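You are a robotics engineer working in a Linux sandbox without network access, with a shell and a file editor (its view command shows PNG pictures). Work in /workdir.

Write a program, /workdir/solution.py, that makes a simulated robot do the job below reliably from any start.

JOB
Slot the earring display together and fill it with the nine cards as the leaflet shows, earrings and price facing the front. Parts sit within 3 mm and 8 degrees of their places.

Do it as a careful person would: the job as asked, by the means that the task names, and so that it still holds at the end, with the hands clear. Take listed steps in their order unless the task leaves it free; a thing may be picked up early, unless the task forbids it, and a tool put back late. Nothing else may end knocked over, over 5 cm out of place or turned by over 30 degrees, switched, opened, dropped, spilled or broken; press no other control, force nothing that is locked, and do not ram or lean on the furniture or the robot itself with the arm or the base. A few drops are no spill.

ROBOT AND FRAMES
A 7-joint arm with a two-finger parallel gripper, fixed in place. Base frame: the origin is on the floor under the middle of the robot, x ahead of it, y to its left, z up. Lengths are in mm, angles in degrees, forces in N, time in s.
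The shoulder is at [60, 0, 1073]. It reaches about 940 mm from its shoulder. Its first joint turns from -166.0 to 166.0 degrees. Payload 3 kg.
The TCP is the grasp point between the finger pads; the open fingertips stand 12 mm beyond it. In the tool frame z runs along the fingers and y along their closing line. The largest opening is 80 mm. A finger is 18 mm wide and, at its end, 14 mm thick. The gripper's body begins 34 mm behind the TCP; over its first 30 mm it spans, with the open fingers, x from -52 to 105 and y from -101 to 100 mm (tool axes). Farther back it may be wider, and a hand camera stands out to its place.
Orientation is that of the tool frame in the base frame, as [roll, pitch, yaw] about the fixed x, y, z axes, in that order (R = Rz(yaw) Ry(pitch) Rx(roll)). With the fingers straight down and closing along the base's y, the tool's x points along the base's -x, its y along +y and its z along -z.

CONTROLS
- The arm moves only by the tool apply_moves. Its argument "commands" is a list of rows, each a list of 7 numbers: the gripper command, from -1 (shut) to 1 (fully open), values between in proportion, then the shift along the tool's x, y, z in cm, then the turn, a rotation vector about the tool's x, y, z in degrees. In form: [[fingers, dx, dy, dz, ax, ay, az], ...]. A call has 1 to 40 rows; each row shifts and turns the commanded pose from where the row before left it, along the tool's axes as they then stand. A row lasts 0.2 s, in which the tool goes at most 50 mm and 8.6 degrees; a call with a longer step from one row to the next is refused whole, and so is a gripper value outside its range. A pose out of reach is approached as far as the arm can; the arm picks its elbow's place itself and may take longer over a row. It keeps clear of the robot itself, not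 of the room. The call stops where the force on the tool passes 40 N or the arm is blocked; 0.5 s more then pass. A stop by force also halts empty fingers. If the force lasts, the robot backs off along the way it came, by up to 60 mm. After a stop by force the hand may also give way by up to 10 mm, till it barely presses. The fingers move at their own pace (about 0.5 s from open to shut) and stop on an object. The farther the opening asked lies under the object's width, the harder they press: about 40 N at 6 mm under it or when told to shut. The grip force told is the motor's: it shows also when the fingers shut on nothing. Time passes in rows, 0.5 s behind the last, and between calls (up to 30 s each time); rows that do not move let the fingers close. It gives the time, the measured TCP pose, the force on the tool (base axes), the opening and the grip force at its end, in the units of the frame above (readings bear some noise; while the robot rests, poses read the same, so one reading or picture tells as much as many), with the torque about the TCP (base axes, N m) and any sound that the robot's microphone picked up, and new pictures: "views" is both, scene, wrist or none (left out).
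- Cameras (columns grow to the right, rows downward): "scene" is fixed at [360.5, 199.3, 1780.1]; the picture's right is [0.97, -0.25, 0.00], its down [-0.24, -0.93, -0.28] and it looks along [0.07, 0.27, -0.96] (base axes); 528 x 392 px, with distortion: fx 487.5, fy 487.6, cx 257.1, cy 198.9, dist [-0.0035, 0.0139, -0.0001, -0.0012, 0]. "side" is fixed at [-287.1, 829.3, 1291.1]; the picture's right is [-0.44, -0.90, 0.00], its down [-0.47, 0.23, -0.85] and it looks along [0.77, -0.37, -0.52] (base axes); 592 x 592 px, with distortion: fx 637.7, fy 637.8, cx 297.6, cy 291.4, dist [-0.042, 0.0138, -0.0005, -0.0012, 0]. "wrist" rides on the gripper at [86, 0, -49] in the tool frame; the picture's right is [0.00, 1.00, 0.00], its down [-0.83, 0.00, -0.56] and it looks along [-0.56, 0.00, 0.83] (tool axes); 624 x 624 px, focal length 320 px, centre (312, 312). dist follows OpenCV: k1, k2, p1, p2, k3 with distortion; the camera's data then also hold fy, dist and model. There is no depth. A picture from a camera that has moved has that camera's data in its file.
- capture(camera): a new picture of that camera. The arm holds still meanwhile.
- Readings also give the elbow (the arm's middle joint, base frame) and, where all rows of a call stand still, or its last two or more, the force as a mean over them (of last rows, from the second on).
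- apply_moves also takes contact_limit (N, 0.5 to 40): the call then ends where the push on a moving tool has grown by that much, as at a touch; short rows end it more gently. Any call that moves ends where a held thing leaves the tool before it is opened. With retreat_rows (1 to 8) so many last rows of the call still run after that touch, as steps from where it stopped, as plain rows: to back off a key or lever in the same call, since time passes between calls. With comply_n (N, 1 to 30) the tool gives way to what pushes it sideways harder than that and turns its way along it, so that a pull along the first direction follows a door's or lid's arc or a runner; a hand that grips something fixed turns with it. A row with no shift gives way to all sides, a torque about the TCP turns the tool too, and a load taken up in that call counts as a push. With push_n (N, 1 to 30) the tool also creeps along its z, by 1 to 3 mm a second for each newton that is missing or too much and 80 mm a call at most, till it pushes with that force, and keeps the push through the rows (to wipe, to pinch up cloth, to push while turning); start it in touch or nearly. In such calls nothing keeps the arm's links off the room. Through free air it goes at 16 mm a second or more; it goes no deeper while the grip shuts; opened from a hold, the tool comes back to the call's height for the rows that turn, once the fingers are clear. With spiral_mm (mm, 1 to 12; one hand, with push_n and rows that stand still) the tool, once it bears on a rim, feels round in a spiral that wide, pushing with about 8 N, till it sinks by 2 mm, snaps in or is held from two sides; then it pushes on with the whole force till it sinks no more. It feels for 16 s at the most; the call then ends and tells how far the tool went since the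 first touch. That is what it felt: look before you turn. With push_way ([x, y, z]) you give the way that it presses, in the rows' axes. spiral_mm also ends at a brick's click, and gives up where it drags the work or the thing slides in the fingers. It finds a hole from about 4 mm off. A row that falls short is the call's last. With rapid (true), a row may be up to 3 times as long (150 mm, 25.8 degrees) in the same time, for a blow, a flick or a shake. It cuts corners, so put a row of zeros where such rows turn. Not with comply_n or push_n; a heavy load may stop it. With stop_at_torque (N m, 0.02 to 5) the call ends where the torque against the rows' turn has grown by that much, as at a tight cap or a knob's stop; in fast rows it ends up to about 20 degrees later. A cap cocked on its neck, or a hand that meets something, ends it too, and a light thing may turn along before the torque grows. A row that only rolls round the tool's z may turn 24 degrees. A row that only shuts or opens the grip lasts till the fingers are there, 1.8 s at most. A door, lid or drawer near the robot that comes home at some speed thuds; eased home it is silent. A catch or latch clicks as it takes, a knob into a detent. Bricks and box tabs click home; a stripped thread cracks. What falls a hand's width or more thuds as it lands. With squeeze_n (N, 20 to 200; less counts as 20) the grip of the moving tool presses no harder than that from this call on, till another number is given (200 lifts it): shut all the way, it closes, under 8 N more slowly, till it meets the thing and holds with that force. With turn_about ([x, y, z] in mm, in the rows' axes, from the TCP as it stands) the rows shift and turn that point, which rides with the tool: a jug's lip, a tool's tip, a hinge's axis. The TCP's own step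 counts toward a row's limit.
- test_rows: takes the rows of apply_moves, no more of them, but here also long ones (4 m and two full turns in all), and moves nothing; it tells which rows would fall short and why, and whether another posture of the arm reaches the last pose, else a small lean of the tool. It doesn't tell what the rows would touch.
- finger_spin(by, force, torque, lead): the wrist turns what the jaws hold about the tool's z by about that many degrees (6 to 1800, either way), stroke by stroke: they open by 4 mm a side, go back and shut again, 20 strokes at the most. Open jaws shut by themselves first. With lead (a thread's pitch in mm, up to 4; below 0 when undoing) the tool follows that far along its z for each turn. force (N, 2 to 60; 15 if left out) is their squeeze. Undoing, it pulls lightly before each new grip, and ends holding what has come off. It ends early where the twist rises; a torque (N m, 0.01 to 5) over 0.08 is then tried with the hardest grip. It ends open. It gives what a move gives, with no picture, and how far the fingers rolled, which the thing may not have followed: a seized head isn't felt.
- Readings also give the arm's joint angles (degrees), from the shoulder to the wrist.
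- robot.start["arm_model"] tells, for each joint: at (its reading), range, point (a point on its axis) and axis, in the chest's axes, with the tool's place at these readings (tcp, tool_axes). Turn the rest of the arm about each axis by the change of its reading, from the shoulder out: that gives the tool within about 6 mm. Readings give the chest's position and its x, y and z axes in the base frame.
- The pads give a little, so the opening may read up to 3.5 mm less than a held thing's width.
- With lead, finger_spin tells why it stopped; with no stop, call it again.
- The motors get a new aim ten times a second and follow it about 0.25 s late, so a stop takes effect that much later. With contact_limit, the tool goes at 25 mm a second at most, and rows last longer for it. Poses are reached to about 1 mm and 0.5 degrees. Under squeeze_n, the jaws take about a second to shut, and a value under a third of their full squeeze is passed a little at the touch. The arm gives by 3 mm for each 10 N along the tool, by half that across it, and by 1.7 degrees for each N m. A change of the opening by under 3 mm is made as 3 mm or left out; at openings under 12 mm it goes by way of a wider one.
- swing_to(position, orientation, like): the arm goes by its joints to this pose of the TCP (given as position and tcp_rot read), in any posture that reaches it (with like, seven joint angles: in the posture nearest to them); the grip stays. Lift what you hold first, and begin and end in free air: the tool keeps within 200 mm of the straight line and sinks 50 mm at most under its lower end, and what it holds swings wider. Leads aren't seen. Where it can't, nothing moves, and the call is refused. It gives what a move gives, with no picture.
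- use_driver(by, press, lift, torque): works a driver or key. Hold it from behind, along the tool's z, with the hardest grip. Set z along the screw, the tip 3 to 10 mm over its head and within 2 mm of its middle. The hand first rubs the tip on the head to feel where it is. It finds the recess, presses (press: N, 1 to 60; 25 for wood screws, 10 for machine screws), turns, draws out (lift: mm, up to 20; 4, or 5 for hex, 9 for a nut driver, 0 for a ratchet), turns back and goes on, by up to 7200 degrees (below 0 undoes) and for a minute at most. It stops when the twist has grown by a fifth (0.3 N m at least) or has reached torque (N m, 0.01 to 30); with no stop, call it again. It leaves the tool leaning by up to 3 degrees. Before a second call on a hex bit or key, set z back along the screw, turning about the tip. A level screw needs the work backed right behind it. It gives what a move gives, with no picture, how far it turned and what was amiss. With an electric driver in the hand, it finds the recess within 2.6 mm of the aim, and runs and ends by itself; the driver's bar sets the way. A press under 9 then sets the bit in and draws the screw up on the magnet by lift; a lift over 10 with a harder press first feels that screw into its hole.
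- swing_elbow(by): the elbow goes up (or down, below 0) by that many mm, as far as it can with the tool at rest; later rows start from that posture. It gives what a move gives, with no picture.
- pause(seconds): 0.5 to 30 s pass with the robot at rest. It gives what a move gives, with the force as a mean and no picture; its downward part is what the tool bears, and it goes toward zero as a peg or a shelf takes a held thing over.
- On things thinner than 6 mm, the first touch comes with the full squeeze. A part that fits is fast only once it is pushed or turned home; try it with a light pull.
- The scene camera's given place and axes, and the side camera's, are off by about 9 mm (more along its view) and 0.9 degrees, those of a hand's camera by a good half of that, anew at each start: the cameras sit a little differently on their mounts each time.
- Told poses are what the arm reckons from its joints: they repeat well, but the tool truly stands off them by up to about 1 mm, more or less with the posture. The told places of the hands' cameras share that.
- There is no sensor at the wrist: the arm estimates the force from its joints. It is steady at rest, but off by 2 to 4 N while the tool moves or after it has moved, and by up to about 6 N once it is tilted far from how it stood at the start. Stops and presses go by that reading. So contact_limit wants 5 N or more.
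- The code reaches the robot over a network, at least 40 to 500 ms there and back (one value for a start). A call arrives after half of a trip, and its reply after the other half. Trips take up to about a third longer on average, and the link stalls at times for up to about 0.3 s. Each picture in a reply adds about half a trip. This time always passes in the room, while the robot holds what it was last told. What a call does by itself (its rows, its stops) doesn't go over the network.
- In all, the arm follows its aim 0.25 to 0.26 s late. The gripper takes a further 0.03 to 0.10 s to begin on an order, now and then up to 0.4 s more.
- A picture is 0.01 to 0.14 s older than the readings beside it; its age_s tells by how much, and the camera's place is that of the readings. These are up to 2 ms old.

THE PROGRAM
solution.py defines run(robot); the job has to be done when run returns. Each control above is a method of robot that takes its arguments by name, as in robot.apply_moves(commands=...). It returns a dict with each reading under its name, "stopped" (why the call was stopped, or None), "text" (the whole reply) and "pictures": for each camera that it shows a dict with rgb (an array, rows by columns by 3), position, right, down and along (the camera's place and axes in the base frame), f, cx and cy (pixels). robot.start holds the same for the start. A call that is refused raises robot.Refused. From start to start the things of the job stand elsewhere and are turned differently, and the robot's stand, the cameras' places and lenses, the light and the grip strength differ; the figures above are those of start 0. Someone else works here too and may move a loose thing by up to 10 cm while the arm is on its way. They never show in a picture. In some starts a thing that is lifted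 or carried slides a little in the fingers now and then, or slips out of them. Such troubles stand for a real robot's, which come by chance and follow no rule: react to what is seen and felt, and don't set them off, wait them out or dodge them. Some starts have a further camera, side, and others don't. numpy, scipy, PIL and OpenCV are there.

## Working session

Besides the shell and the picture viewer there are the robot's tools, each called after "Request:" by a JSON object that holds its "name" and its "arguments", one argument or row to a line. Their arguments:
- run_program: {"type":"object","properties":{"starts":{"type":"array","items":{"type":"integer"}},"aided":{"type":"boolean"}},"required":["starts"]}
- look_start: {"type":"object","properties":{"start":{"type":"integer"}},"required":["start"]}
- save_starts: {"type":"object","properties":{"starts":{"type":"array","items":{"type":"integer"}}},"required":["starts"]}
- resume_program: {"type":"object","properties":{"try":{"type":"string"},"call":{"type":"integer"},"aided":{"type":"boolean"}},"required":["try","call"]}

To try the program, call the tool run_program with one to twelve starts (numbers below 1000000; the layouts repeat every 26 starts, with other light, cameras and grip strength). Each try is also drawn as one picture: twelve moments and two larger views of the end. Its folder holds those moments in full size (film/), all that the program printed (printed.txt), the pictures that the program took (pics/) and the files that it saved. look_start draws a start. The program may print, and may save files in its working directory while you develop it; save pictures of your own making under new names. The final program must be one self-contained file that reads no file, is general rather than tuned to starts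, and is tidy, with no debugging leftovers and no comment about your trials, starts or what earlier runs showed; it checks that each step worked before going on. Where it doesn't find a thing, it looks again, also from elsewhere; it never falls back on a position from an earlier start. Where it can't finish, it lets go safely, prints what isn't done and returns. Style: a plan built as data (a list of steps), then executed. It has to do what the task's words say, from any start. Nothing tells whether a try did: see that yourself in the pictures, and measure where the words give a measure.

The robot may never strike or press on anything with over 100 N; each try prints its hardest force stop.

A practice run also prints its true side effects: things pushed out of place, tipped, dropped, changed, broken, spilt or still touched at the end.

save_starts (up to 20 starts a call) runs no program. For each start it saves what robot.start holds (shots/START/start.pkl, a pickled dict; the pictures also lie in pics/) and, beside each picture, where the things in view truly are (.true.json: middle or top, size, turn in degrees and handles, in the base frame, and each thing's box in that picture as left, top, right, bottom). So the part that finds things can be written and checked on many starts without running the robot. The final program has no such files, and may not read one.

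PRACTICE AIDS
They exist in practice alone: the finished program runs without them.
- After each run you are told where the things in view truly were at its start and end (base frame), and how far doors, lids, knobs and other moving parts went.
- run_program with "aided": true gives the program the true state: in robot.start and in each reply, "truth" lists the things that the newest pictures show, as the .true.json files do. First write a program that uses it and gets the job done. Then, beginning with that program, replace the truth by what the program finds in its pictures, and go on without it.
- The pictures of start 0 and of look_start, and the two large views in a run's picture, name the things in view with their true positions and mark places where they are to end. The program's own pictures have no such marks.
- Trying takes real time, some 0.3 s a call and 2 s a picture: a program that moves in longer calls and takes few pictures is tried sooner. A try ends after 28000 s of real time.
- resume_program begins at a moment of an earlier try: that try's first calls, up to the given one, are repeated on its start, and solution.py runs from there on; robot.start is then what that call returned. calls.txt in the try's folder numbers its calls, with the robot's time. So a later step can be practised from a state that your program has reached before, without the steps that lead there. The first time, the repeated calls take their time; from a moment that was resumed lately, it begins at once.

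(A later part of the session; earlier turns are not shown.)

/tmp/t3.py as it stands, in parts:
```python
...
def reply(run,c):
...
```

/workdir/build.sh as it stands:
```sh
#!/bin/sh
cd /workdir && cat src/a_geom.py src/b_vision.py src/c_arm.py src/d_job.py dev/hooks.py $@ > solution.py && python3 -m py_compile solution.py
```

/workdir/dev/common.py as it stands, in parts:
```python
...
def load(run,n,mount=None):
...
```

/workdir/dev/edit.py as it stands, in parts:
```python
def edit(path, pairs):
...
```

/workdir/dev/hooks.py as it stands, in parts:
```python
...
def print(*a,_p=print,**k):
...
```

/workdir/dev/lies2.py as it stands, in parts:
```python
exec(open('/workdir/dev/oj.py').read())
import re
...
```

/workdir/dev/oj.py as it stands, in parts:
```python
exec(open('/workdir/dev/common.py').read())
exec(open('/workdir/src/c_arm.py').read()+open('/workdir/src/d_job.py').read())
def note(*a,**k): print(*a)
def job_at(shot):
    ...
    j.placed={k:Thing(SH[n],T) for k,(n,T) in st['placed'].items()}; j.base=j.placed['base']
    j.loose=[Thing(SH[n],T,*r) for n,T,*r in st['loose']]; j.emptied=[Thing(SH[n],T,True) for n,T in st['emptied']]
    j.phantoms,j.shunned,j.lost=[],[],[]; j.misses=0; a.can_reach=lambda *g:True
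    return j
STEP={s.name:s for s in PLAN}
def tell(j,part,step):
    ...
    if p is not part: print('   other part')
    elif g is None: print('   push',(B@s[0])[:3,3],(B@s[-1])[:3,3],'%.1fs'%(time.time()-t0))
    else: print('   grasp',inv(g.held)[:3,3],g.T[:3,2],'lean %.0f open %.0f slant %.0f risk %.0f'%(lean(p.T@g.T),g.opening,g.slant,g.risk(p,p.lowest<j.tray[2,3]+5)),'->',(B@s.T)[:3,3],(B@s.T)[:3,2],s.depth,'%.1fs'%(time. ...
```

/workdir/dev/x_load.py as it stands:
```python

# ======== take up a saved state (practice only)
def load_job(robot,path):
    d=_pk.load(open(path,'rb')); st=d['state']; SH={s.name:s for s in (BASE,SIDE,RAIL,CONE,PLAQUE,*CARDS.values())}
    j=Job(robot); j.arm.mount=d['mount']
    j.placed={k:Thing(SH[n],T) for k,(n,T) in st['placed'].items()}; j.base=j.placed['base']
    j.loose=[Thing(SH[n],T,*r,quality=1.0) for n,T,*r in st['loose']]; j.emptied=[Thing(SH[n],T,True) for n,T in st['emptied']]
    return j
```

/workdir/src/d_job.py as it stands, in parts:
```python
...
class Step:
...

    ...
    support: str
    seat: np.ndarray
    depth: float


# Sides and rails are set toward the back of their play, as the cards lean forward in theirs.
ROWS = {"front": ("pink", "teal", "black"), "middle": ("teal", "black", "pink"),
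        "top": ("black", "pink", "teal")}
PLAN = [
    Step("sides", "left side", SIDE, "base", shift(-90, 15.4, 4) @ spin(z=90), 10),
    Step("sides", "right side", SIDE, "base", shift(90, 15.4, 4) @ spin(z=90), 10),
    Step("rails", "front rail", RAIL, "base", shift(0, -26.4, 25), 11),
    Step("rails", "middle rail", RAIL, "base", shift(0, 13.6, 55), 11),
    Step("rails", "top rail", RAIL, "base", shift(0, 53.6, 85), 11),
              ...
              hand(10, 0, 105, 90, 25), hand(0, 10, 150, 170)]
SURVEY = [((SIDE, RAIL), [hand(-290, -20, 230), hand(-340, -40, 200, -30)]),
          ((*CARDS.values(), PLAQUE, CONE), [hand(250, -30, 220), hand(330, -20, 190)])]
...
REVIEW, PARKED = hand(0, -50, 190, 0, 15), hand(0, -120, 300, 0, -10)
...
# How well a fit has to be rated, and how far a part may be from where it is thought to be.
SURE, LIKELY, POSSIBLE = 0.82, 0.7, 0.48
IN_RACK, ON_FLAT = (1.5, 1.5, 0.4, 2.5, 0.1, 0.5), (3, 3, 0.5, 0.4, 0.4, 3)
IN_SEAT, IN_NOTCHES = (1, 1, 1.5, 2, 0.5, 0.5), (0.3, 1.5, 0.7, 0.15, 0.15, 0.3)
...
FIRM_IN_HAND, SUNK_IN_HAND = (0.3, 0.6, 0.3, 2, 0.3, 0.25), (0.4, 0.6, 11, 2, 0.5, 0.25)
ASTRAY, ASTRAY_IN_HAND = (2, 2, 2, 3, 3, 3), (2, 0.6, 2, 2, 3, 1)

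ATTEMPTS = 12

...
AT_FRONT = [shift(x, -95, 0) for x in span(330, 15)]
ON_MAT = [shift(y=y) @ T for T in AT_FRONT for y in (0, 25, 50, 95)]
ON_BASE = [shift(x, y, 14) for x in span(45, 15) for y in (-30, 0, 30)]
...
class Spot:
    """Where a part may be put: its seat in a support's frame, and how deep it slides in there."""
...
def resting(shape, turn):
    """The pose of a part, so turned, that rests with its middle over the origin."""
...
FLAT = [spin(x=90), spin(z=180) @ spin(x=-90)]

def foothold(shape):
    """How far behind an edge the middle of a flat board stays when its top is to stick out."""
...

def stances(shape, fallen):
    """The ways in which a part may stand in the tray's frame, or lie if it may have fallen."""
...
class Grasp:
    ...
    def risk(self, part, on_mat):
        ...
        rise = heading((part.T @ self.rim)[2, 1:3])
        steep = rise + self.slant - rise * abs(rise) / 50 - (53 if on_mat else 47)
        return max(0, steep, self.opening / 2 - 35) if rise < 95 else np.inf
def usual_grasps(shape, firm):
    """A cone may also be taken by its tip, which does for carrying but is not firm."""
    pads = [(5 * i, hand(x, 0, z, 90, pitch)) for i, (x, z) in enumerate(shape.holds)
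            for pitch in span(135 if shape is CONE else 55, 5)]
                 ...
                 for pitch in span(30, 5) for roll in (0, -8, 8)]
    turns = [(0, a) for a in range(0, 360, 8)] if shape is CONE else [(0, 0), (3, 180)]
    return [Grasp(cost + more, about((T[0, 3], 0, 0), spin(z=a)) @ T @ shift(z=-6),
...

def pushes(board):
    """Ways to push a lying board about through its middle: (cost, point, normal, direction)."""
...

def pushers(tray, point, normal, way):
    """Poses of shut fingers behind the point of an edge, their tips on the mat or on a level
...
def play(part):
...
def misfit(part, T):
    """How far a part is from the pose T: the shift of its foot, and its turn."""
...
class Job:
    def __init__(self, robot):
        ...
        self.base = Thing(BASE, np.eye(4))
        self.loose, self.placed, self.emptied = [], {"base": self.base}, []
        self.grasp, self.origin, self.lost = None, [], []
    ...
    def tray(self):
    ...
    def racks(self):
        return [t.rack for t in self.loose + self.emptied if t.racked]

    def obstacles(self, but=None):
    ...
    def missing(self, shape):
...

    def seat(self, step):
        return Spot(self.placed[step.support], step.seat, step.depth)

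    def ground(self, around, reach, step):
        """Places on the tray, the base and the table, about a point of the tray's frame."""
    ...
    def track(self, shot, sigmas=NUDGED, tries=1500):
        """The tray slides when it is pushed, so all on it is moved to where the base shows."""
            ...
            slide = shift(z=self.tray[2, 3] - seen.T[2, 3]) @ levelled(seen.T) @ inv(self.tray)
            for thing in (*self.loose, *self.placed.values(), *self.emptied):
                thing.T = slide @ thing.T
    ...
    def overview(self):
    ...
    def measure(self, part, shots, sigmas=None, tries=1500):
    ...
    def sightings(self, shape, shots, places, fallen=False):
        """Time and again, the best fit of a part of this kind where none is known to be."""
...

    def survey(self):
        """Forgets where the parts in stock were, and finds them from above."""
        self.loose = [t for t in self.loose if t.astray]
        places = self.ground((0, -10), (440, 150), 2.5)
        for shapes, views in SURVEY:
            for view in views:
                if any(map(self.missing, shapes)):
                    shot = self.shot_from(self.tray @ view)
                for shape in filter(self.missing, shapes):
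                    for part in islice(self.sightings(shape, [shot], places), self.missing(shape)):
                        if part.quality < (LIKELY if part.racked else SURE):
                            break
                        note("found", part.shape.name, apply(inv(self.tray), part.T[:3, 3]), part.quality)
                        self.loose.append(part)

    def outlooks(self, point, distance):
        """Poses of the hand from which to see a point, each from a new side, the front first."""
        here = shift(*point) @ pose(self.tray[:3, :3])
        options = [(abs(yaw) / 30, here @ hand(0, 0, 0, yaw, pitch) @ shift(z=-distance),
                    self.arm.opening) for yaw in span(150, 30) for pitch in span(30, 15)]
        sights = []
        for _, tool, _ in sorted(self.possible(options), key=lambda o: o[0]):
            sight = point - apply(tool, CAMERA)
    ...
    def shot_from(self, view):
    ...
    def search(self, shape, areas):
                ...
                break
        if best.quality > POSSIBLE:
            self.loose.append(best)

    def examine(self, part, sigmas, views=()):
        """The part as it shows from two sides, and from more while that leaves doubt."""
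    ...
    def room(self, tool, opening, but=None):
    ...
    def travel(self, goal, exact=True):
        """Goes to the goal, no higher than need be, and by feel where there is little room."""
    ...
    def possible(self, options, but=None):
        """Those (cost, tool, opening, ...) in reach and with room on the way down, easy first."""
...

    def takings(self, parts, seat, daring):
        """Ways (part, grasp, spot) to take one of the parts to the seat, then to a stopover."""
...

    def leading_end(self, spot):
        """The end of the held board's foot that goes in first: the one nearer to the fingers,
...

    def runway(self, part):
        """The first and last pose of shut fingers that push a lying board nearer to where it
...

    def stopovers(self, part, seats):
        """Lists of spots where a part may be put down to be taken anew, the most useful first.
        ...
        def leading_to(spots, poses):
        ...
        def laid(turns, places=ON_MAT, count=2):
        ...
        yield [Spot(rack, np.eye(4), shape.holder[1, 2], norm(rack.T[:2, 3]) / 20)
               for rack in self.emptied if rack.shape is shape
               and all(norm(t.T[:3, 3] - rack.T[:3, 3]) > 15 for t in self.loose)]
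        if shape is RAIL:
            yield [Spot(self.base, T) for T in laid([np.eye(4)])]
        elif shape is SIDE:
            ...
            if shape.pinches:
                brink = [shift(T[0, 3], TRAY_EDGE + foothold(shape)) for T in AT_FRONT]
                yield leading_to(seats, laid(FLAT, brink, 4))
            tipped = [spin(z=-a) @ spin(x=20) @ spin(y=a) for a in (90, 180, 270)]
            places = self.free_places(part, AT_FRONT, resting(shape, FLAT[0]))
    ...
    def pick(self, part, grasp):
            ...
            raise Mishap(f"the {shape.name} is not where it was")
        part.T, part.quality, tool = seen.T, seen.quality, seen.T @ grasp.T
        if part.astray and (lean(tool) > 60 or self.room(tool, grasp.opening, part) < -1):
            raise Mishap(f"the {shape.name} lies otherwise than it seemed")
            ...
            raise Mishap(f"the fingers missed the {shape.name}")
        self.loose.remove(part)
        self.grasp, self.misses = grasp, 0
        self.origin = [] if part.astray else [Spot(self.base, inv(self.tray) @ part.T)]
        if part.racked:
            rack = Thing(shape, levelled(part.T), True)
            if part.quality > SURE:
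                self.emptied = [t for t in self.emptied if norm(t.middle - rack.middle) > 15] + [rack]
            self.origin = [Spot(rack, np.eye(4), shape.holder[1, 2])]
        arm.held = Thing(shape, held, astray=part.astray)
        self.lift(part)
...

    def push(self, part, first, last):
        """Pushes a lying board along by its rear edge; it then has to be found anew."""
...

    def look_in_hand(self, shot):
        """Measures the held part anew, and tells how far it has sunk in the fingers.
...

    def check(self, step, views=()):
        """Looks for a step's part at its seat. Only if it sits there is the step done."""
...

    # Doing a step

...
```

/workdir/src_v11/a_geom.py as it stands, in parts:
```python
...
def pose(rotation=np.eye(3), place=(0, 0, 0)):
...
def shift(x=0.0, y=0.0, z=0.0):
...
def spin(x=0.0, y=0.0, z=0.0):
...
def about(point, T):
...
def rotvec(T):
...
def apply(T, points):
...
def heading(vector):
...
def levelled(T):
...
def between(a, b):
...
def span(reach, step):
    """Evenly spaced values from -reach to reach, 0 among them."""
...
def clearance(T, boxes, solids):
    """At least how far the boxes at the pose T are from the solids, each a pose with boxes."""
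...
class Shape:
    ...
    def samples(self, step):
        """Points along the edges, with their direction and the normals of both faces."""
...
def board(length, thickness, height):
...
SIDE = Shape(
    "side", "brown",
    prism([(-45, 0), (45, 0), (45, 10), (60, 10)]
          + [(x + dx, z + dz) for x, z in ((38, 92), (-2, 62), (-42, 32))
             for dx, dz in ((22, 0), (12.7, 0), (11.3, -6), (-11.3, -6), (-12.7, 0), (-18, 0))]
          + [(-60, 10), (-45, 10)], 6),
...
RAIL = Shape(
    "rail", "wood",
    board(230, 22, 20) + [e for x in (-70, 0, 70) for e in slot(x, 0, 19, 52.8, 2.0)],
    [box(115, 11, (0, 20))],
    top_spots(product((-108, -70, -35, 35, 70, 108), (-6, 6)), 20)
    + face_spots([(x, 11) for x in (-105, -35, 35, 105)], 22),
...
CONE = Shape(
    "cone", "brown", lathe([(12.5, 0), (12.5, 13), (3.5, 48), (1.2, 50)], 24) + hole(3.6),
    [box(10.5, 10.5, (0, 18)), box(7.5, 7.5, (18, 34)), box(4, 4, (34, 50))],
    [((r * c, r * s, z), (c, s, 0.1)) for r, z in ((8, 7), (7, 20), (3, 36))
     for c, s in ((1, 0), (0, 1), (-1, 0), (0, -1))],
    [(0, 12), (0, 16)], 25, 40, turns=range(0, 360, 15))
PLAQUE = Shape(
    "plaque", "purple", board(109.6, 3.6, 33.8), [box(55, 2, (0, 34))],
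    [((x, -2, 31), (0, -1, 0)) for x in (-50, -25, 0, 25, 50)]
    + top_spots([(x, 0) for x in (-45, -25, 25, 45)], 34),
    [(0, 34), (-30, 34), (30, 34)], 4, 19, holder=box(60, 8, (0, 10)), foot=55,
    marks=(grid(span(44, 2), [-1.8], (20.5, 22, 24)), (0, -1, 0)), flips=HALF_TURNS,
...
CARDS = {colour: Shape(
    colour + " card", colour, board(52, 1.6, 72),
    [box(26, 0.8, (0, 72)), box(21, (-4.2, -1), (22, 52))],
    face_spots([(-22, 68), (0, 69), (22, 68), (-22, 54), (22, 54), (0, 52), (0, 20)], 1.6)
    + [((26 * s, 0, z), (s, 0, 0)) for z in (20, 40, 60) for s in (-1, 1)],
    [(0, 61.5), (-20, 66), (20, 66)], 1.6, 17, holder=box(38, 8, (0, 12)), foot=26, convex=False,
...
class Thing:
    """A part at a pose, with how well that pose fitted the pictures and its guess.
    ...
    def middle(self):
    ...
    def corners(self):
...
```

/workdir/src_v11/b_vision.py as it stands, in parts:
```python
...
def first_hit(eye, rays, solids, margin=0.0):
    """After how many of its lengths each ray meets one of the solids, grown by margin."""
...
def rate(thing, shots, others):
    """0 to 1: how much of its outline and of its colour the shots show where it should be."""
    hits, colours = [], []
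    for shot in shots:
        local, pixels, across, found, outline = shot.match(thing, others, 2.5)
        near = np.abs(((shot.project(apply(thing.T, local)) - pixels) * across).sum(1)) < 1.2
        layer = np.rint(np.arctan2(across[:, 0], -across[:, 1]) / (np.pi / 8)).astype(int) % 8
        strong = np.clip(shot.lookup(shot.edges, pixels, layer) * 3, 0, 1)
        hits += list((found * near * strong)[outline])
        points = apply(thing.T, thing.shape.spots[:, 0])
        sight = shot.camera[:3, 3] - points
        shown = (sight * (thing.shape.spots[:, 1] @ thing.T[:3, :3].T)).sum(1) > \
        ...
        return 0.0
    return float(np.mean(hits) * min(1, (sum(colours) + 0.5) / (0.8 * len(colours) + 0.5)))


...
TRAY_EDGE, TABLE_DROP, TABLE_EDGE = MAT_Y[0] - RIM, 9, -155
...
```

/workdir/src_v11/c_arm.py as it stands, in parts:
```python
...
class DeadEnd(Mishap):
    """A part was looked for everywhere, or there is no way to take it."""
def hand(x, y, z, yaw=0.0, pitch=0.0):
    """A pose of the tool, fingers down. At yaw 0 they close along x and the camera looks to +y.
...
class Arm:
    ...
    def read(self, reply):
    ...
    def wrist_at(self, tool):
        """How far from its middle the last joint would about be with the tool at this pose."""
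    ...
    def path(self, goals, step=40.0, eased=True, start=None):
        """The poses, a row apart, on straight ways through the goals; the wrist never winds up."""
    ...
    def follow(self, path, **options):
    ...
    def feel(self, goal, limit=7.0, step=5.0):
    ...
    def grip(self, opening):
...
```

```bash
cd /workdir && cat > dev/x_drag.py <<'EOF'

def run(robot):
    j=load_job(robot,_PKL); arm=j.arm; B=lambda:inv(j.tray)
    part=[t for t in j.loose if t.astray][-1] if any(t.astray for t in j.loose) else None
    y,z=np.array(_LIE[3:6],float),np.array(_LIE[6:9],float); y/=norm(y); z-=y*(y@z); z/=norm(z); sh=CARDS[_COL]
    part=Thing(sh,j.tray@pose(np.c_[np.cross(y,z),y,z],_LIE[:3])@shift(*-sh.middle),astray=True)
    j.loose=[t for t in j.loose if t.shape is not sh]+[part]
    def say(tag):
        T=B()@part.T; print(tag,apply(B(),part.middle).round(1),'n',T[:3,1].round(2),'head %.0f'%heading(T[:3,2]),'q%.2f'%part.quality,flush=True)
    say('start')
    for dx,dy,turn,force,spread,yaw in _MOVES:
        m=apply(B(),part.middle); top=apply(B()@part.T,sh.boxes.reshape(-1,3))[:,2].max()
        first=j.tray@hand(m[0],m[1],top+12,heading((B()@part.T)[:3,2])+90+yaw)
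        if abs(arm.wrist_at(first))>100: first=first@spin(z=180)
        arm.grip(spread); j.travel(shift(z=30)@first)
        arm.approach(shift(z=3)@first,12); arm.feel(shift(z=-6)@first,5.0,step=2.0)
        z0=(arm.T-first)[2,3]
        arm.follow([arm.T]*5,push_n=force); t0=arm.T; f0=arm.reply['wrist_force']
        move=j.tray@shift(dx,dy)@about(m,spin(z=turn))@B()
        ok=arm.follow(arm.path([move@arm.T],4.0,False),push_n=force)
        print('  touch %.1f pressed %.1f'%(z0,(t0-first)[2,3]),np.round(f0),'went',(B()@arm.T-B()@t0)[:3,3].round(1),np.round(arm.reply['wrist_force']),arm.stopped and arm.stopped[:60],flush=True)
        arm.move(shift(z=30)@arm.T,step=10); arm.grip(17)
        t=j.tray.copy(); j.track(j.shot_from(j.tray@REVIEW))
        old=part.T; cands=[]
        for k in (1,0.5,0):
            part.T=j.tray@shift(k*dx,k*dy)@about(m,spin(z=k*turn))@B()@old
            if k==1: shots=[j.shot_from(v) for v in islice(j.outlooks(part.middle,130),3)]
            cands.append(j.measure(part,shots,(6,6,3,5,5,8)))
        best=max(cands,key=lambda t:t.quality); part.T,part.quality=best.T,best.quality
        say(f'{dx,dy,turn,force,spread,yaw} tray moved {(inv(t)@j.tray)[:2,3].round(1)} ->')
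EOF
cat > /tmp/cfg.py <<'EOF'
_LOUD=True
_PKL='/workdir/runs/058_start66/s179.pkl'; _COL='teal'; _LIE=(188,-110.2,0.3,0,0,-1,1,0.3,0)
_MOVES=[(30,20,0,6.0,0,0),(30,0,0,6.0,10,90),(0,0,-50,6.0,10,90),(0,10,-50,6.0,10,0),(-20,0,0,4.0,0,0),(20,0,30,10.0,10,90)]
EOF
./build.sh dev/x_load.py dev/x_drag.py /tmp/cfg.py; sed -n '604,608p' runs/058_start66/calls.txt
```

```text
604 1404.8 s capture
605 1408.1 s apply_moves
606 1408.3 s capture
607 1413.7 s apply_moves
608 1413.9 s capture
```

Request:
{"name": "resume_program", "arguments": {
  "try": "058_start66",
  "call": 606
}}

```text
start 66: the program ran to its end; ended at 1625 s after 111 calls; force stops 2, the hardest at 40 N; side effects: none; picture: runs/059_start66/film.png
truly, at the start (base frame, mm): stepped side middle [395.0, 614.0, 805.0], turned -135.0 degrees; stepped side middle [426.0, 646.0, 805.0], turned -135.0 degrees; slotted rail middle [298.0, 513.0, 769.0], turned -44.0 degrees; pink display card middle [689.0, 237.0, 795.0], turned -45.0 degrees; teal display card middle [742.0, 183.0, 795.0], turned -45.0 degrees; black display card middle [795.0, 130.0, 795.0], turned -45.0 degrees; slotted rail middle [330.0, 544.0, 769.0], turned -46.0 degrees; teal display card middle [777.0, 219.0, 795.0], turned -45.0 degrees; black display card middle [831.0, 165.0, 795.0], turned -45.0 degrees; pink display card middle [724.0, 272.0, 795.0], turned -45.0 degrees; slotted rail middle [361.0, 576.0, 769.0], turned -45.0 degrees; black display card middle [866.0, 201.0, 795.0], turned -45.0 degrees; pink display card middle [759.0, 308.0, 795.0], turned -45.0 degrees; teal display card middle [813.0, 254.0, 795.0], turned -45.0 degrees; price plaque middle [709.0, 151.0, 776.0], turned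 -45.0 degrees; ring cone middle [600.0, 203.0, 784.0], turned 120.0 degrees
truly, at the end (base frame, mm): stepped side middle [502.0, 458.0, 809.0], turned -45.0 degrees; stepped side middle [629.0, 331.0, 809.0], turned -45.0 degrees; slotted rail middle [536.0, 365.0, 794.0], turned -45.0 degrees; pink display card middle [484.0, 411.0, 830.0], turned -45.0 degrees; teal display card middle [624.0, 169.0, 762.0], turned -119.0 degrees; black display card middle [583.0, 312.0, 830.0], turned -45.0 degrees; slotted rail middle [564.0, 393.0, 824.0], turned -45.0 degrees; teal display card middle [533.0, 362.0, 830.0], turned -45.0 degrees; black display card middle [561.0, 390.0, 860.0], turned -45.0 degrees; pink display card middle [611.0, 340.0, 860.0], turned -45.0 degrees; slotted rail middle [593.0, 422.0, 854.0], turned -45.0 degrees; black display card middle [864.0, 198.0, 795.0], turned -45.0 degrees; pink display card middle [590.0, 418.0, 890.0], turned -45.0 degrees; teal display card middle [512.0, 440.0, 860.0], turned -45.0 degrees; price plaque middle [506.0, 336.0, 780.0], turned -45.0 degrees; ring cone middle [579.0, 265.0, 798.0], turned 1.0 degrees
start [ 188.  -110.2    0.3] n [ 0.  0. -1.] head 17 q0.00
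  touch 0.8 pressed 0.6 [-1. -1.  4.] went [18.9 12.7  0. ] [-1. -1.  3.] stopped in row 8: the force on the tool passed its limit at 
(30, 20, 0, 6.0, 0, 0) tray moved [0.1 0.6] -> [ 196.8 -103.5   -0. ] n [-0.    0.02 -1.  ] head 16 q0.98
  touch 0.7 pressed 0.7 [-2. -1.  6.] went [28.6  0.1 -0.1] [-4.  2.  8.] None
(30, 0, 0, 6.0, 10, 90) tray moved [ 0.  -0.2] -> [ 2.140e+02 -1.025e+02  1.000e-01] n [-0.    0.01 -1.  ] head 17 q0.98
  touch 0.7 pressed 0.6 [-3. -1.  6.] went [-0.3 -0.4  0. ] [ 1. -2.  7.] None
(0, 0, -50, 6.0, 10, 90) tray moved [0.4 0.1] -> [ 2.136e+02 -1.029e+02 -1.000e-01] n [-0.    0.02 -1.  ] head 16 q0.97
  touch 0.7 pressed 0.6 [-1. -1.  5.] went [0.1 8.8 0. ] [-3. -3.  7.] None
(0, 10, -50, 6.0, 10, 0) tray moved [-0.1  0. ] -> [ 213.1 -103.1    0.4] n [-0.    0.02 -1.  ] head 16 q0.98
  touch 0.1 pressed -0.0 [-0. -1.  4.] went [-20.5  -0.2   0.3] [-0. -1.  2.] None
(-20, 0, 0, 4.0, 0, 0) tray moved [-0.2 -0.1] -> [ 2.009e+02 -1.021e+02  1.000e-01] n [-0.    0.01 -1.  ] head 16 q0.97
  touch 0.8 pressed 0.4 [-4. -2. 11.] went [2.3 0.7 0.1] [-0. -1.  0.] stopped in row 3: the force on the tool passed its limit at 
(20, 0, 30, 10.0, 10, 90) tray moved [-0.1 -0.1] -> [ 2.013e+02 -1.021e+02  2.000e-01] n [-0.    0.01 -1.  ] head 16 q0.97
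```

```bash
cd /workdir && sed -n '/^class Job/,/# What stands/p' src/d_job.py && cat > /tmp/e2.py <<'EOF'
exec(open('/workdir/dev/edit.py').read())
edit('/workdir/src/b_vision.py',[
('''    """0 to 1: how much of its outline and of its colour the shots show where it should be."""
    hits, colours = [], []
''','''    """0 to 1: how much of its outline and of its colour the shots show where it should be.

    The ends of a slender part count for more, as any straight strip has its long edges.
    """
    hits, weights, colours = [], [], []
'''),
('''        hits += list((found * near * strong)[outline])
''','''        hits += list((found * near * strong)[outline])
        weights += list(1 + 3 * (abs(local[outline, 0]) > 0.98 * thing.shape.radius))
'''),
('''    return float(np.mean(hits) * min(1, (sum(colours) + 0.5) / (0.8 * len(colours) + 0.5)))
''','''    coloured = min(1, (sum(colours) + 0.5) / (0.8 * len(colours) + 0.5))
    return float(np.average(hits, weights=weights) * coloured)
'''),
])
edit('/workdir/src/d_job.py',[
('ATTEMPTS = 12','ATTEMPTS = 24'),
('for y in (0, 25, 50, 95)]','for y in (-18, 0, 25, 50, 95)]'),
('''    seat: np.ndarray
    depth: float


# Sides''','''    seat: np.ndarray
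    depth: float

    @property
    def place(self):
        """The seat in the tray's frame."""
        under = [step.place for step in PLAN if step.name == self.support]
        return under[0] @ self.seat if under else self.seat


# Sides'''),
(('def foothold(shape):','def stances('),
'''def brink(board):
    """Where (y) the middle of a flat board lies when it just sticks out over the table's edge."""
    overhang = board.middle[1] - board.corners[:, 1].min()
    return np.clip(TABLE_EDGE - 5 + overhang, TRAY_EDGE + min(7, overhang / 4), TRAY_EDGE + 13)


'''),
('(53 if on_mat else 47)','(52 if on_mat else 47)'),
('''    """A cone may also be taken by its tip, which does for carrying but is not firm."""
''','''    """A cone's tip and a rail's end do for carrying too, but give no firm grasp."""
'''),
('''    turns = [(0, a) for a in range(0, 360, 8)] if''','''    if shape is RAIL and not firm:
        pads += [(x / 5, hand(s * x, 0, 10, 90)) for x in (55, 75, 90, 100, 108) for s in (-1, 1)]
    turns = [(0, a) for a in range(0, 360, 8)] if'''),
(('def pushes(board):','def pushers('),
'''def pushes(part):
    """Ways to push a lying part about through its middle: (cost, point, normal, direction)."""
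    points, _, *faces = part.shape.samples(8)
    first, second = np.array(faces) @ part.T[:3, :3].T
    for point, *normals in zip(apply(part.T, points), first, second):
        side, top = sorted(normals, key=lambda normal: normal[2])
        for veer in span(20, 10) if top[2] > 0.8 > side[2] else ():
            way = apply(spin(z=heading(part.middle - point) + veer), (1, 0, 0))
            glance = between(way, -side * (1, 1, 0))
            if glance < 42:
                yield abs(veer) / 4 + glance / 6, point, side, way


'''),
('return [t.rack for t in self.loose + self.emptied if t.racked]','return [t.rack for t in self.holders]'),
('''    def seat(self, step):
''','''    def register(self, part):
        """Notes a loose part, and the rack that it stands in."""
        self.loose.append(part)
        if part.racked and part.quality > LIKELY:
            others = [t for t in self.holders if norm(t.middle - part.middle) > 15]
            self.holders = others + [Thing(part.shape, levelled(part.T), racked=True)]

    def seat(self, step):
'''),
('*self.placed.values(), *self.emptied)','*self.placed.values(), *self.holders)'),
(('    def survey(self):','    def outlooks('),
'''    def survey(self):
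        """Finds the parts in stock from above. One that turns up anew gets a closer look."""
        former = self.loose + self.holders
        self.loose = [t for t in self.loose if t.astray]
        places = self.ground((0, -10), (440, 150), 2.5)
        for shapes, view in SURVEY:
            shot = any(map(self.missing, shapes)) and self.shot_from(self.tray @ view)
            for shape in filter(self.missing, shapes):
                for part in islice(self.sightings(shape, [shot], places), 5):
                    if part.quality < (LIKELY if part.racked else SURE):
                        break
                    if former and all(norm(t.middle - part.middle) > 12 for t in former):
                        part.quality = self.examine(part, play(part)).quality
                    note("found", part.shape.name, apply(inv(self.tray), part.T[:3, 3]), part.quality)
                    if part.quality > LIKELY:
                        self.register(part)
                    else:
                        self.phantoms += [part] * 2
                    if not self.missing(shape):
                        break

'''),
(('SURVEY = [','AREAS = '),
'''ON_LEFT, ON_RIGHT = (SIDE, RAIL), (*CARDS.values(), PLAQUE, CONE)
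SURVEY = [(ON_LEFT, hand(-290, -20, 230)), (ON_LEFT, hand(-340, -40, 200, -30)),
          (ON_RIGHT, hand(250, -30, 220)), (ON_RIGHT, hand(330, -20, 190))]
'''),
('''        if best.quality > POSSIBLE:
            self.loose.append(best)
''','''        if best.quality > POSSIBLE:
            self.register(best)
'''),
(('    def takings(self','    def leading_end('),
'''    def takings(self, parts, seat, daring=3):
        """Ways (part, grasp, spot) to take one of the parts to the seat, then to a stopover."""
        ways = [(way[0] + apply(inv(self.tray), part.middle)[1] / 10, part, *way[1:])
                for part in parts for way in [self.way(part, [seat], daring)] if way]
        yield from (way[1:] for way in sorted(ways, key=lambda o: o[0]))
        yield from ((part, *way[1:]) for part in parts for spots in self.stopovers(part, [seat])
                    for way in [self.way(part, spots, daring)] if way)

    def moves(self, parts, seat):
        """All that can be done with the parts, the best first; (part, None, runway) is a push."""
        lying = [t for t in parts if t.shape is RAIL or t.shape.foot and t.astray]
        shoves = ((part, None, way) for part in lying for way in [self.runway(part)] if way)
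        return chain(shoves if self.misses > 1 else (), self.takings(parts, seat), shoves,
                     self.takings(lying, seat, daring=13))

    def choose(self, shape, seat):
        """The next move toward filling a seat.

        What lies on the display is cleared first. Other strays are taken next if that is easy,
        or else left until the stock is used up and there is more room around them.
        """
        parts = [t for t in self.loose if t.shape is shape]
        in_the_way = [t for t in parts if all(abs(apply(inv(self.tray), t.middle)[:2]) < (135, 95))]
        for move in chain(self.moves(in_the_way, seat),
                          self.takings([t for t in parts if t.astray and self.misses < 2], seat),
                          self.takings([t for t in parts if not t.astray], seat),
                          self.moves(parts, seat)):
            return move
        self.phantoms += 2 * [replace(t) for t in parts if not t.astray and t.quality < SURE]
        raise DeadEnd(f"no {shape.name} can be taken")

'''),
(('    def runway(self, part):','    def stopovers('),
'''    def push_aim(self, part):
        """A measure of how far a lying part (in the tray's frame) has yet to go after a move.

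        A hemmed-in rail just has to get out of line. A board goes along the racks that fence it
        in and off their end, then well to the side of the display, then straight to the brink.
        """
        ahead = apply(self.tray, part.middle * (1, 1, 0) + (0, -18, 5))
        fenced = first_hit(ahead, -self.tray[None, :3, 1], self.racks())[0] < np.inf
        edge = brink(part)

        def to_go(move):
            x, y, _ = part.middle + move
            if part.shape is RAIL:
                return max(0, 32 - norm(move))
            if fenced:
                return abs(x) + 2 * abs(move[1])
            inward = max(0, abs(abs(x) - 260) - 50)
            margin = 18 * bool(inward or abs(move[0]) > -0.4 * move[1])
            return max(y - edge, margin + 4 * (edge + margin - y)) + inward / 3

        return to_go

    def runway(self, part):
        """The best push for a lying part: the first and last pose of shut fingers, and its move."""
        lying, others = replace(part, T=inv(self.tray) @ part.T), self.obstacles(part)
        to_go, rest, options = self.push_aim(lying), np.zeros(3), []

        def room_at(move):
            there = self.tray @ shift(*move + (0, 0, 3)) @ lying.T
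            return clearance(there, part.shape.boxes[:1], others)

        least = min(2, room_at(rest) - 0.5)
        for cost, point, normal, way in pushes(lying):
            runs = list(takewhile(lambda run: to_go(run * way) < to_go((run - 2) * way)
                                  and room_at(run * way) > least, range(2, 80, 2)))
            starts = self.possible(pushers(self.tray, point, normal, way)) if runs else ()
            along = self.tray[:3, :3] @ way
            for more, first, _, slack in islice(starts, 3):
                ends = ((run, shift(*along * (slack + run)) @ first) for run in runs)
                options += [(cost + more + to_go(run * way) / 2, first, last, along * run)
                            for run, last in takewhile(lambda o: self.room(o[1], 0, part) > 0.3, ends)
                            if to_go(run * way) < to_go(rest) - 3]
        return min(options, key=lambda o: o[0], default=[None])[1:]

'''),
('for rack in self.emptied if rack.shape is shape','for rack in self.holders if rack.shape is shape'),
('yield [Spot(self.base, T) for T in laid([np.eye(4)])]','yield leading_to(seats, laid([np.eye(4)], count=5))'),
('''                brink = [shift(T[0, 3], TRAY_EDGE + foothold(shape)) for T in AT_FRONT]
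                yield leading_to(seats, laid(FLAT, brink, 4))
''','''                y = brink(Thing(shape, FLAT[0]))
                yield leading_to(seats, laid(FLAT, [shift(T[0, 3], y) for T in AT_FRONT], 4))
'''),
(('''        if part.racked:
            rack = Thing(shape, levelled''','        arm.held = Thing(shape, held'),
'''        if part.racked:
            self.origin = [Spot(Thing(shape, levelled(part.T)), np.eye(4), shape.holder[1, 2])]
'''),
('''        part.T, part.quality, tool = seen.T, seen.quality, seen.T @ grasp.T
''','''        self.loose.remove(part)
        part, tool = seen, seen.T @ grasp.T
        self.register(part)
'''),
(('    def push(self, part, first, last):','    def look_in_hand('),
'''    def push(self, part, first, last, move):
        """Pushes a lying part along by its rear edge, and looks where it has got to."""
        arm = self.arm
        note("slide", apply(inv(self.tray), first[:3, 3]), apply(inv(self.tray), last[:3, 3]), rotvec(inv(self.tray @ hand(0, 0, 0)) @ first))
        arm.grip(0)
        self.travel(shift(z=30) @ first)
        smooth = arm.approach(first, 15, 1.3) and arm.feel(last, 9.0, step=4.0)
        note("slid", (inv(last) @ arm.T)[:3, 3], arm.reply["wrist_force"])
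        arm.move(shift(z=30) @ arm.T, step=15)
        arm.grip(part.shape.opening)
        self.overview()
        self.loose.remove(part)
        self.misses, there = 0, shift(*move) @ part.T
        seen = self.examine(replace(part, T=there), PUSHED)
        note("lies", apply(inv(self.tray), seen.middle), (inv(self.tray) @ seen.T)[:3, 1], (inv(self.tray) @ seen.T)[:3, 2], seen.quality)
        if seen.quality > CERTAIN:
            self.loose.append(seen)
        else:
            self.lost.append((part.shape, there))
        if not smooth or seen.quality > CERTAIN and norm(seen.middle - part.middle) < 2:
            self.shunned += [first] * 2

'''),
('SURE, LIKELY, POSSIBLE = 0.82, 0.7, 0.48','CERTAIN, SURE, LIKELY, POSSIBLE = 0.9, 0.82, 0.7, 0.48'),
('ASTRAY, ASTRAY_IN_HAND = (2, 2, 2, 3, 3, 3), (2, 0.6, 2, 2, 3, 1)','ASTRAY, ASTRAY_IN_HAND, PUSHED = (2, 2, 2, 3, 3, 3), (2, 0.6, 2, 2, 3, 1), (4, 4, 2, 3, 3, 8)'),
(('    def check(self, step, views=()):','    # Doing a step'),
'''    def check(self, step, views=(), strict=False):
        """Looks for a step's part at its seat. Only if it sits in its place is the step done."""
        seat = self.seat(step).T
        part = self.placed.setdefault(step.name, Thing(step.shape, seat))
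        seen = self.examine(part, IN_SEAT, views)
        del self.placed[step.name]
        away, turn = misfit(seen, self.tray @ step.place)
        note("check", away, turn, seen.quality)
        sits = away < 3 and turn < (3 if step.shape is RAIL else 8)
        if seen.quality < LIKELY:
            self.lost.append((step.shape, seat))
        elif sits and not (strict and self.leans_back(seen)):
            self.placed[step.name] = replace(seen, astray=False)
        else:
            self.loose.append(replace(seen, astray=True))

    def leans_back(self, part):
        return part.shape in CARDS.values() and part.T[:3, 2] @ self.tray[:3, 1] > 0.04

    def review(self):
        """Looks the display over. A part that carries no other and is amiss gets done again."""
        shot = self.overview()
        for step in (step for step in PLAN if step.shape not in (SIDE, RAIL)):
            part = self.placed[step.name]
            seen = self.measure(part, [shot], IN_SEAT)
            note("review", step.name, apply(inv(self.tray), seen.middle), misfit(seen, part.T), seen.quality)
            if seen.quality < LIKELY or misfit(seen, part.T)[0] > 2.5 or self.leans_back(seen):
                self.check(step, strict=True)

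'''),
])
s=open('/workdir/src/d_job.py').read().replace('self.emptied','self.holders'); open('/workdir/src/d_job.py','w').write(s)
for f in ('hooks','oj','x_load','lies2'):
    p=f'/workdir/dev/{f}.py'; s=open(p).read().replace('j.emptied','j.holders'); open(p,'w').write(s)
edit('/workdir/dev/oj.py',[("    j.phantoms,j.shunned","    j.holders+=[Thing(t.shape,levelled(t.T),True) for t in j.loose if t.racked and all(norm(h.middle-t.middle)>15 for h in j.holders)]\n    j.phantoms,j.shunned"),("(B@s[-1])[:3,3],'%.1fs'","(B@s[1])[:3,3],'%.1fs'")])
EOF
python3 /tmp/e2.py && ./final.sh && cat dev/common.py | head -30
```

```text
class Job:
    def __init__(self, robot):
        self.robot, self.arm = robot, Arm(robot)
        self.base = Thing(BASE, np.eye(4))
        self.loose, self.placed, self.emptied = [], {"base": self.base}, []
        self.grasp, self.origin, self.lost = None, [], []
        self.phantoms, self.shunned, self.troubled, self.misses = [], [], None, 0

    # What stands where
1963 solution.py
import sys,pickle,time,glob,os
_src=''.join(open('/workdir/src/'+f).read() for f in ('a_geom.py','b_vision.py'))
exec(_src)
np.set_printoptions(precision=2,suppress=True,linewidth=160)
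def load(run,n,mount=None):
    d=pickle.load(open(f'/workdir/runs/{run}/s{n:03d}.pkl','rb'))
    s=Shot(d['pic'],d['tool'],d['gap'],d['mount'] if mount is None else mount); s.d=d
    return s
def overlay(shot,things,others=None,scale=2,crop=None,colour=(0,255,0),pts=True):
    im=cv2.resize(shot.rgb,None,fx=scale,fy=scale,interpolation=cv2.INTER_CUBIC)
    for t in things:
        oth=[o.solid for o in things if o is not t] if others is None else others
        local,pix,across,found,outline=shot.match(t,oth,2.5)
        if not len(local): continue
        p=shot.project(apply(t.T,local))
        for q,f,m in zip(p,found,pix):
            ok=f and norm(q-m)<1.2
            cv2.circle(im,tuple(np.rint(((q+.5)*scale-.5)*16).astype(int)),max(12,scale*6),colour if ok else (255,0,0),-1,cv2.LINE_AA,4)
    if crop is not None:
        c=shot.project(np.array(crop[0],float)); r=crop[1]
        x0,y0=np.clip(np.rint(c-r),0,624-2*r).astype(int)
        im=im[y0*scale:(y0+2*r)*scale,x0*scale:(x0+2*r)*scale]
    return np.ascontiguousarray(im[::-1,::-1])
def sheet(ims,cols,out='/workdir/v1.png'):
    from PIL import Image
    ims=list(ims)
    while len(ims)%cols: ims.append(ims[0]*0)
    Image.fromarray(np.vstack([np.hstack(ims[i:i+cols]) for i in range(0,len(ims),cols)])).save(out)
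def recal(run):
    f=f'/workdir/runs/{run}/cal2.pkl'
```

```bash
cd /workdir && python3 - <<'EOF'
exec(open('/workdir/dev/edit.py').read())
edit('/workdir/src/d_job.py',[('    return np.clip(TABLE_EDGE - 5 + overhang, TRAY_EDGE + min(7, overhang / 4), TRAY_EDGE + 13)\n','    return max(TABLE_EDGE - 6 + overhang, TRAY_EDGE + overhang / 4)\n')])
EOF
cat > /tmp/a.py <<'EOF'
exec(open('/workdir/dev/oj.py').read())
np.set_printoptions(precision=0,suppress=True)
for run,n in (('058_start67',7),('058_start67',41),('058_start57',34),('058_start58',7),('058_start60',7),('058_start63',7)):
    s=load(run,n); j=job_at(s); j.loose=[t for t in j.loose if t.shape is not RAIL]; B=inv(j.tray); out=[]
    for p in islice(j.sightings(RAIL,[s],j.ground((0,-10),(440,150),2.5)),4):
        out.append('%s %.2f'%(apply(B,p.T[:3,3]),p.quality)); j.loose.append(p)
    print(run,n,*out)
j=job_at(load('058_start67',39)); B=inv(j.tray)
rails=[t for t in j.loose if t.shape is RAIL]; print([apply(B,t.middle) for t in rails])
def show():
    t0=time.time()
    try: p,g,s=j.choose(RAIL,j.seat(STEP['middle rail']))
    except Mishap as e: print(e); return
    if g: print('grasp',apply(B,p.middle),g.T[:3,3],'->',(B@s.T)[:3,3],s.depth,'%.1fs'%(time.time()-t0))
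    else: print('push',apply(B,p.middle),(B@s[0])[:3,3],(B@s[1])[:3,3],'%.1fs'%(time.time()-t0))
show()
for dx,dy in ((0,-30),(-10,-25),(8,-38),(-18,-23)):
    rails[1].T=j.tray@shift(dx,dy)@B@rails[0].T; print(dx,dy,end=' '); show()
EOF
python3 /tmp/a.py
```

```text
058_start67 7 [-328.    8.    1.] 0.98 [-272.  -46.    0.] 0.91 [-272.  -91.    0.] 0.87 [-233. -152.   -9.] 0.80
058_start67 41 [-300.  -79.    0.] 0.90 [-272.  -45.    0.] 0.90 [-234. -152.   -9.] 0.83 [0. 0. 0.] 0.00
058_start57 34 [-272.   -3.    0.] 0.97 [-286.  -98.    0.] 0.96 [-0.  0.  0.] 0.00 [-0.  0.  0.] 0.00
058_start58 7 [-272.  -89.    1.] 1.00 [-272.    1.    0.] 0.98 [-272.  -44.    1.] 0.98 [-300. -153.   -9.] 0.68
058_start60 7 [-347. -102.    0.] 1.00 [-272.    1.    0.] 0.97 [-272.  -44.    0.] 0.96 [-331. -150.   -9.] 0.80
058_start63 7 [-272.  -45.    0.] 0.97 [-272.   -0.    0.] 0.97 [-272.  -90.    0.] 1.00 [-287. -152.   -9.] 0.76
[array([-273.,  -46.,   10.]), array([-301.,  -79.,   11.])]
grasp [-273.  -46.   10.] [108.  -0.  16.] -> [ 330. -113.    0.] 0.0 1.6s
0 -30 push [-273.  -46.   10.] [-145.  -48.   22.] [-180.  -47.   22.] 7.7s
-10 -25 push [-273.  -46.   10.] [-405.  -43.   22.] [-372.  -44.   22.] 8.4s
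8 -38 push [-273.  -46.   10.] [-145.  -48.   22.] [-180.  -47.   22.] 10.0s
-18 -23 grasp [-273.  -46.   10.] [108.  -0.  16.] -> [ 330. -113.    0.] 0.0 1.6s
```

```bash
cd /workdir && cat > /tmp/b.py <<'EOF'
exec(open('/workdir/dev/oj.py').read())
np.set_printoptions(precision=0,suppress=True)
for run,n in (('058_start66',211),('058_start60',230)):
  j=job_at(load(run,n)); B=inv(j.tray); sh=CARDS['teal']; j.loose=[]; j.placed.pop('teal card of the top row',None); seat=j.seat(STEP['teal card of the top row'])
  for face in (-90,90):
    out=[]
    for a in range(0,360,30) if face==-90 else (0,90,140,180):
        T=resting(sh,spin(z=a)@spin(x=face)); T=shift(z=-apply(T,sh.boxes.reshape(-1,3))[:,2].min())@T
        y=brink(Thing(sh,T))+2; p=Thing(sh,j.tray@shift(240,y)@T,astray=True); j.loose=[p]
        w=next(j.takings([p],seat),None)
        out.append('%d:%.0f '%(heading(T[:3,2]),y)+('-' if not w else 's%d o%d d%.0f %s'%(w[1].slant,w[1].opening,12-norm(apply(inv(w[1].rim),w[1].T[:3,3])[2]*0+0)*0+apply(inv(w[1].rim),inv(w[1].held)[:3,3])[2]*-1,'seat' if w[2].depth else 'stop')))
    print(run,'up' if face==-90 else 'down',' | '.join(out),flush=True)
EOF
timeout 570 python3 /tmp/b.py
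```

```text
058_start66 up 90:-123 s55 o26 d4 stop | 120:-115 s55 o22 d2 stop | 149:-118 - | 180:-130 s46 o21 d5 stop | -150:-118 s46 o19 d2 stop | -120:-115 - | -90:-123 s46 o23 d7 seat | -59:-115 - | -30:-118 - | 0:-130 s46 o21 d5 stop | 30:-118 s46 o19 d2 stop | 59:-115 s55 o22 d2 stop
058_start66 down -90:-123 s46 o19 d7 seat | 0:-130 s46 o16 d5 stop | 49:-115 s55 o18 d3 stop | 90:-123 s55 o22 d6 stop
058_start60 up 90:-123 - | 120:-115 s55 o50 d3 stop | 149:-118 - | 180:-130 - | -150:-118 - | -120:-115 - | -90:-123 - | -59:-115 - | -30:-118 - | 0:-130 - | 30:-118 - | 59:-115 -
058_start60 down -90:-123 - | 0:-130 - | 49:-115 - | 90:-123 -
```

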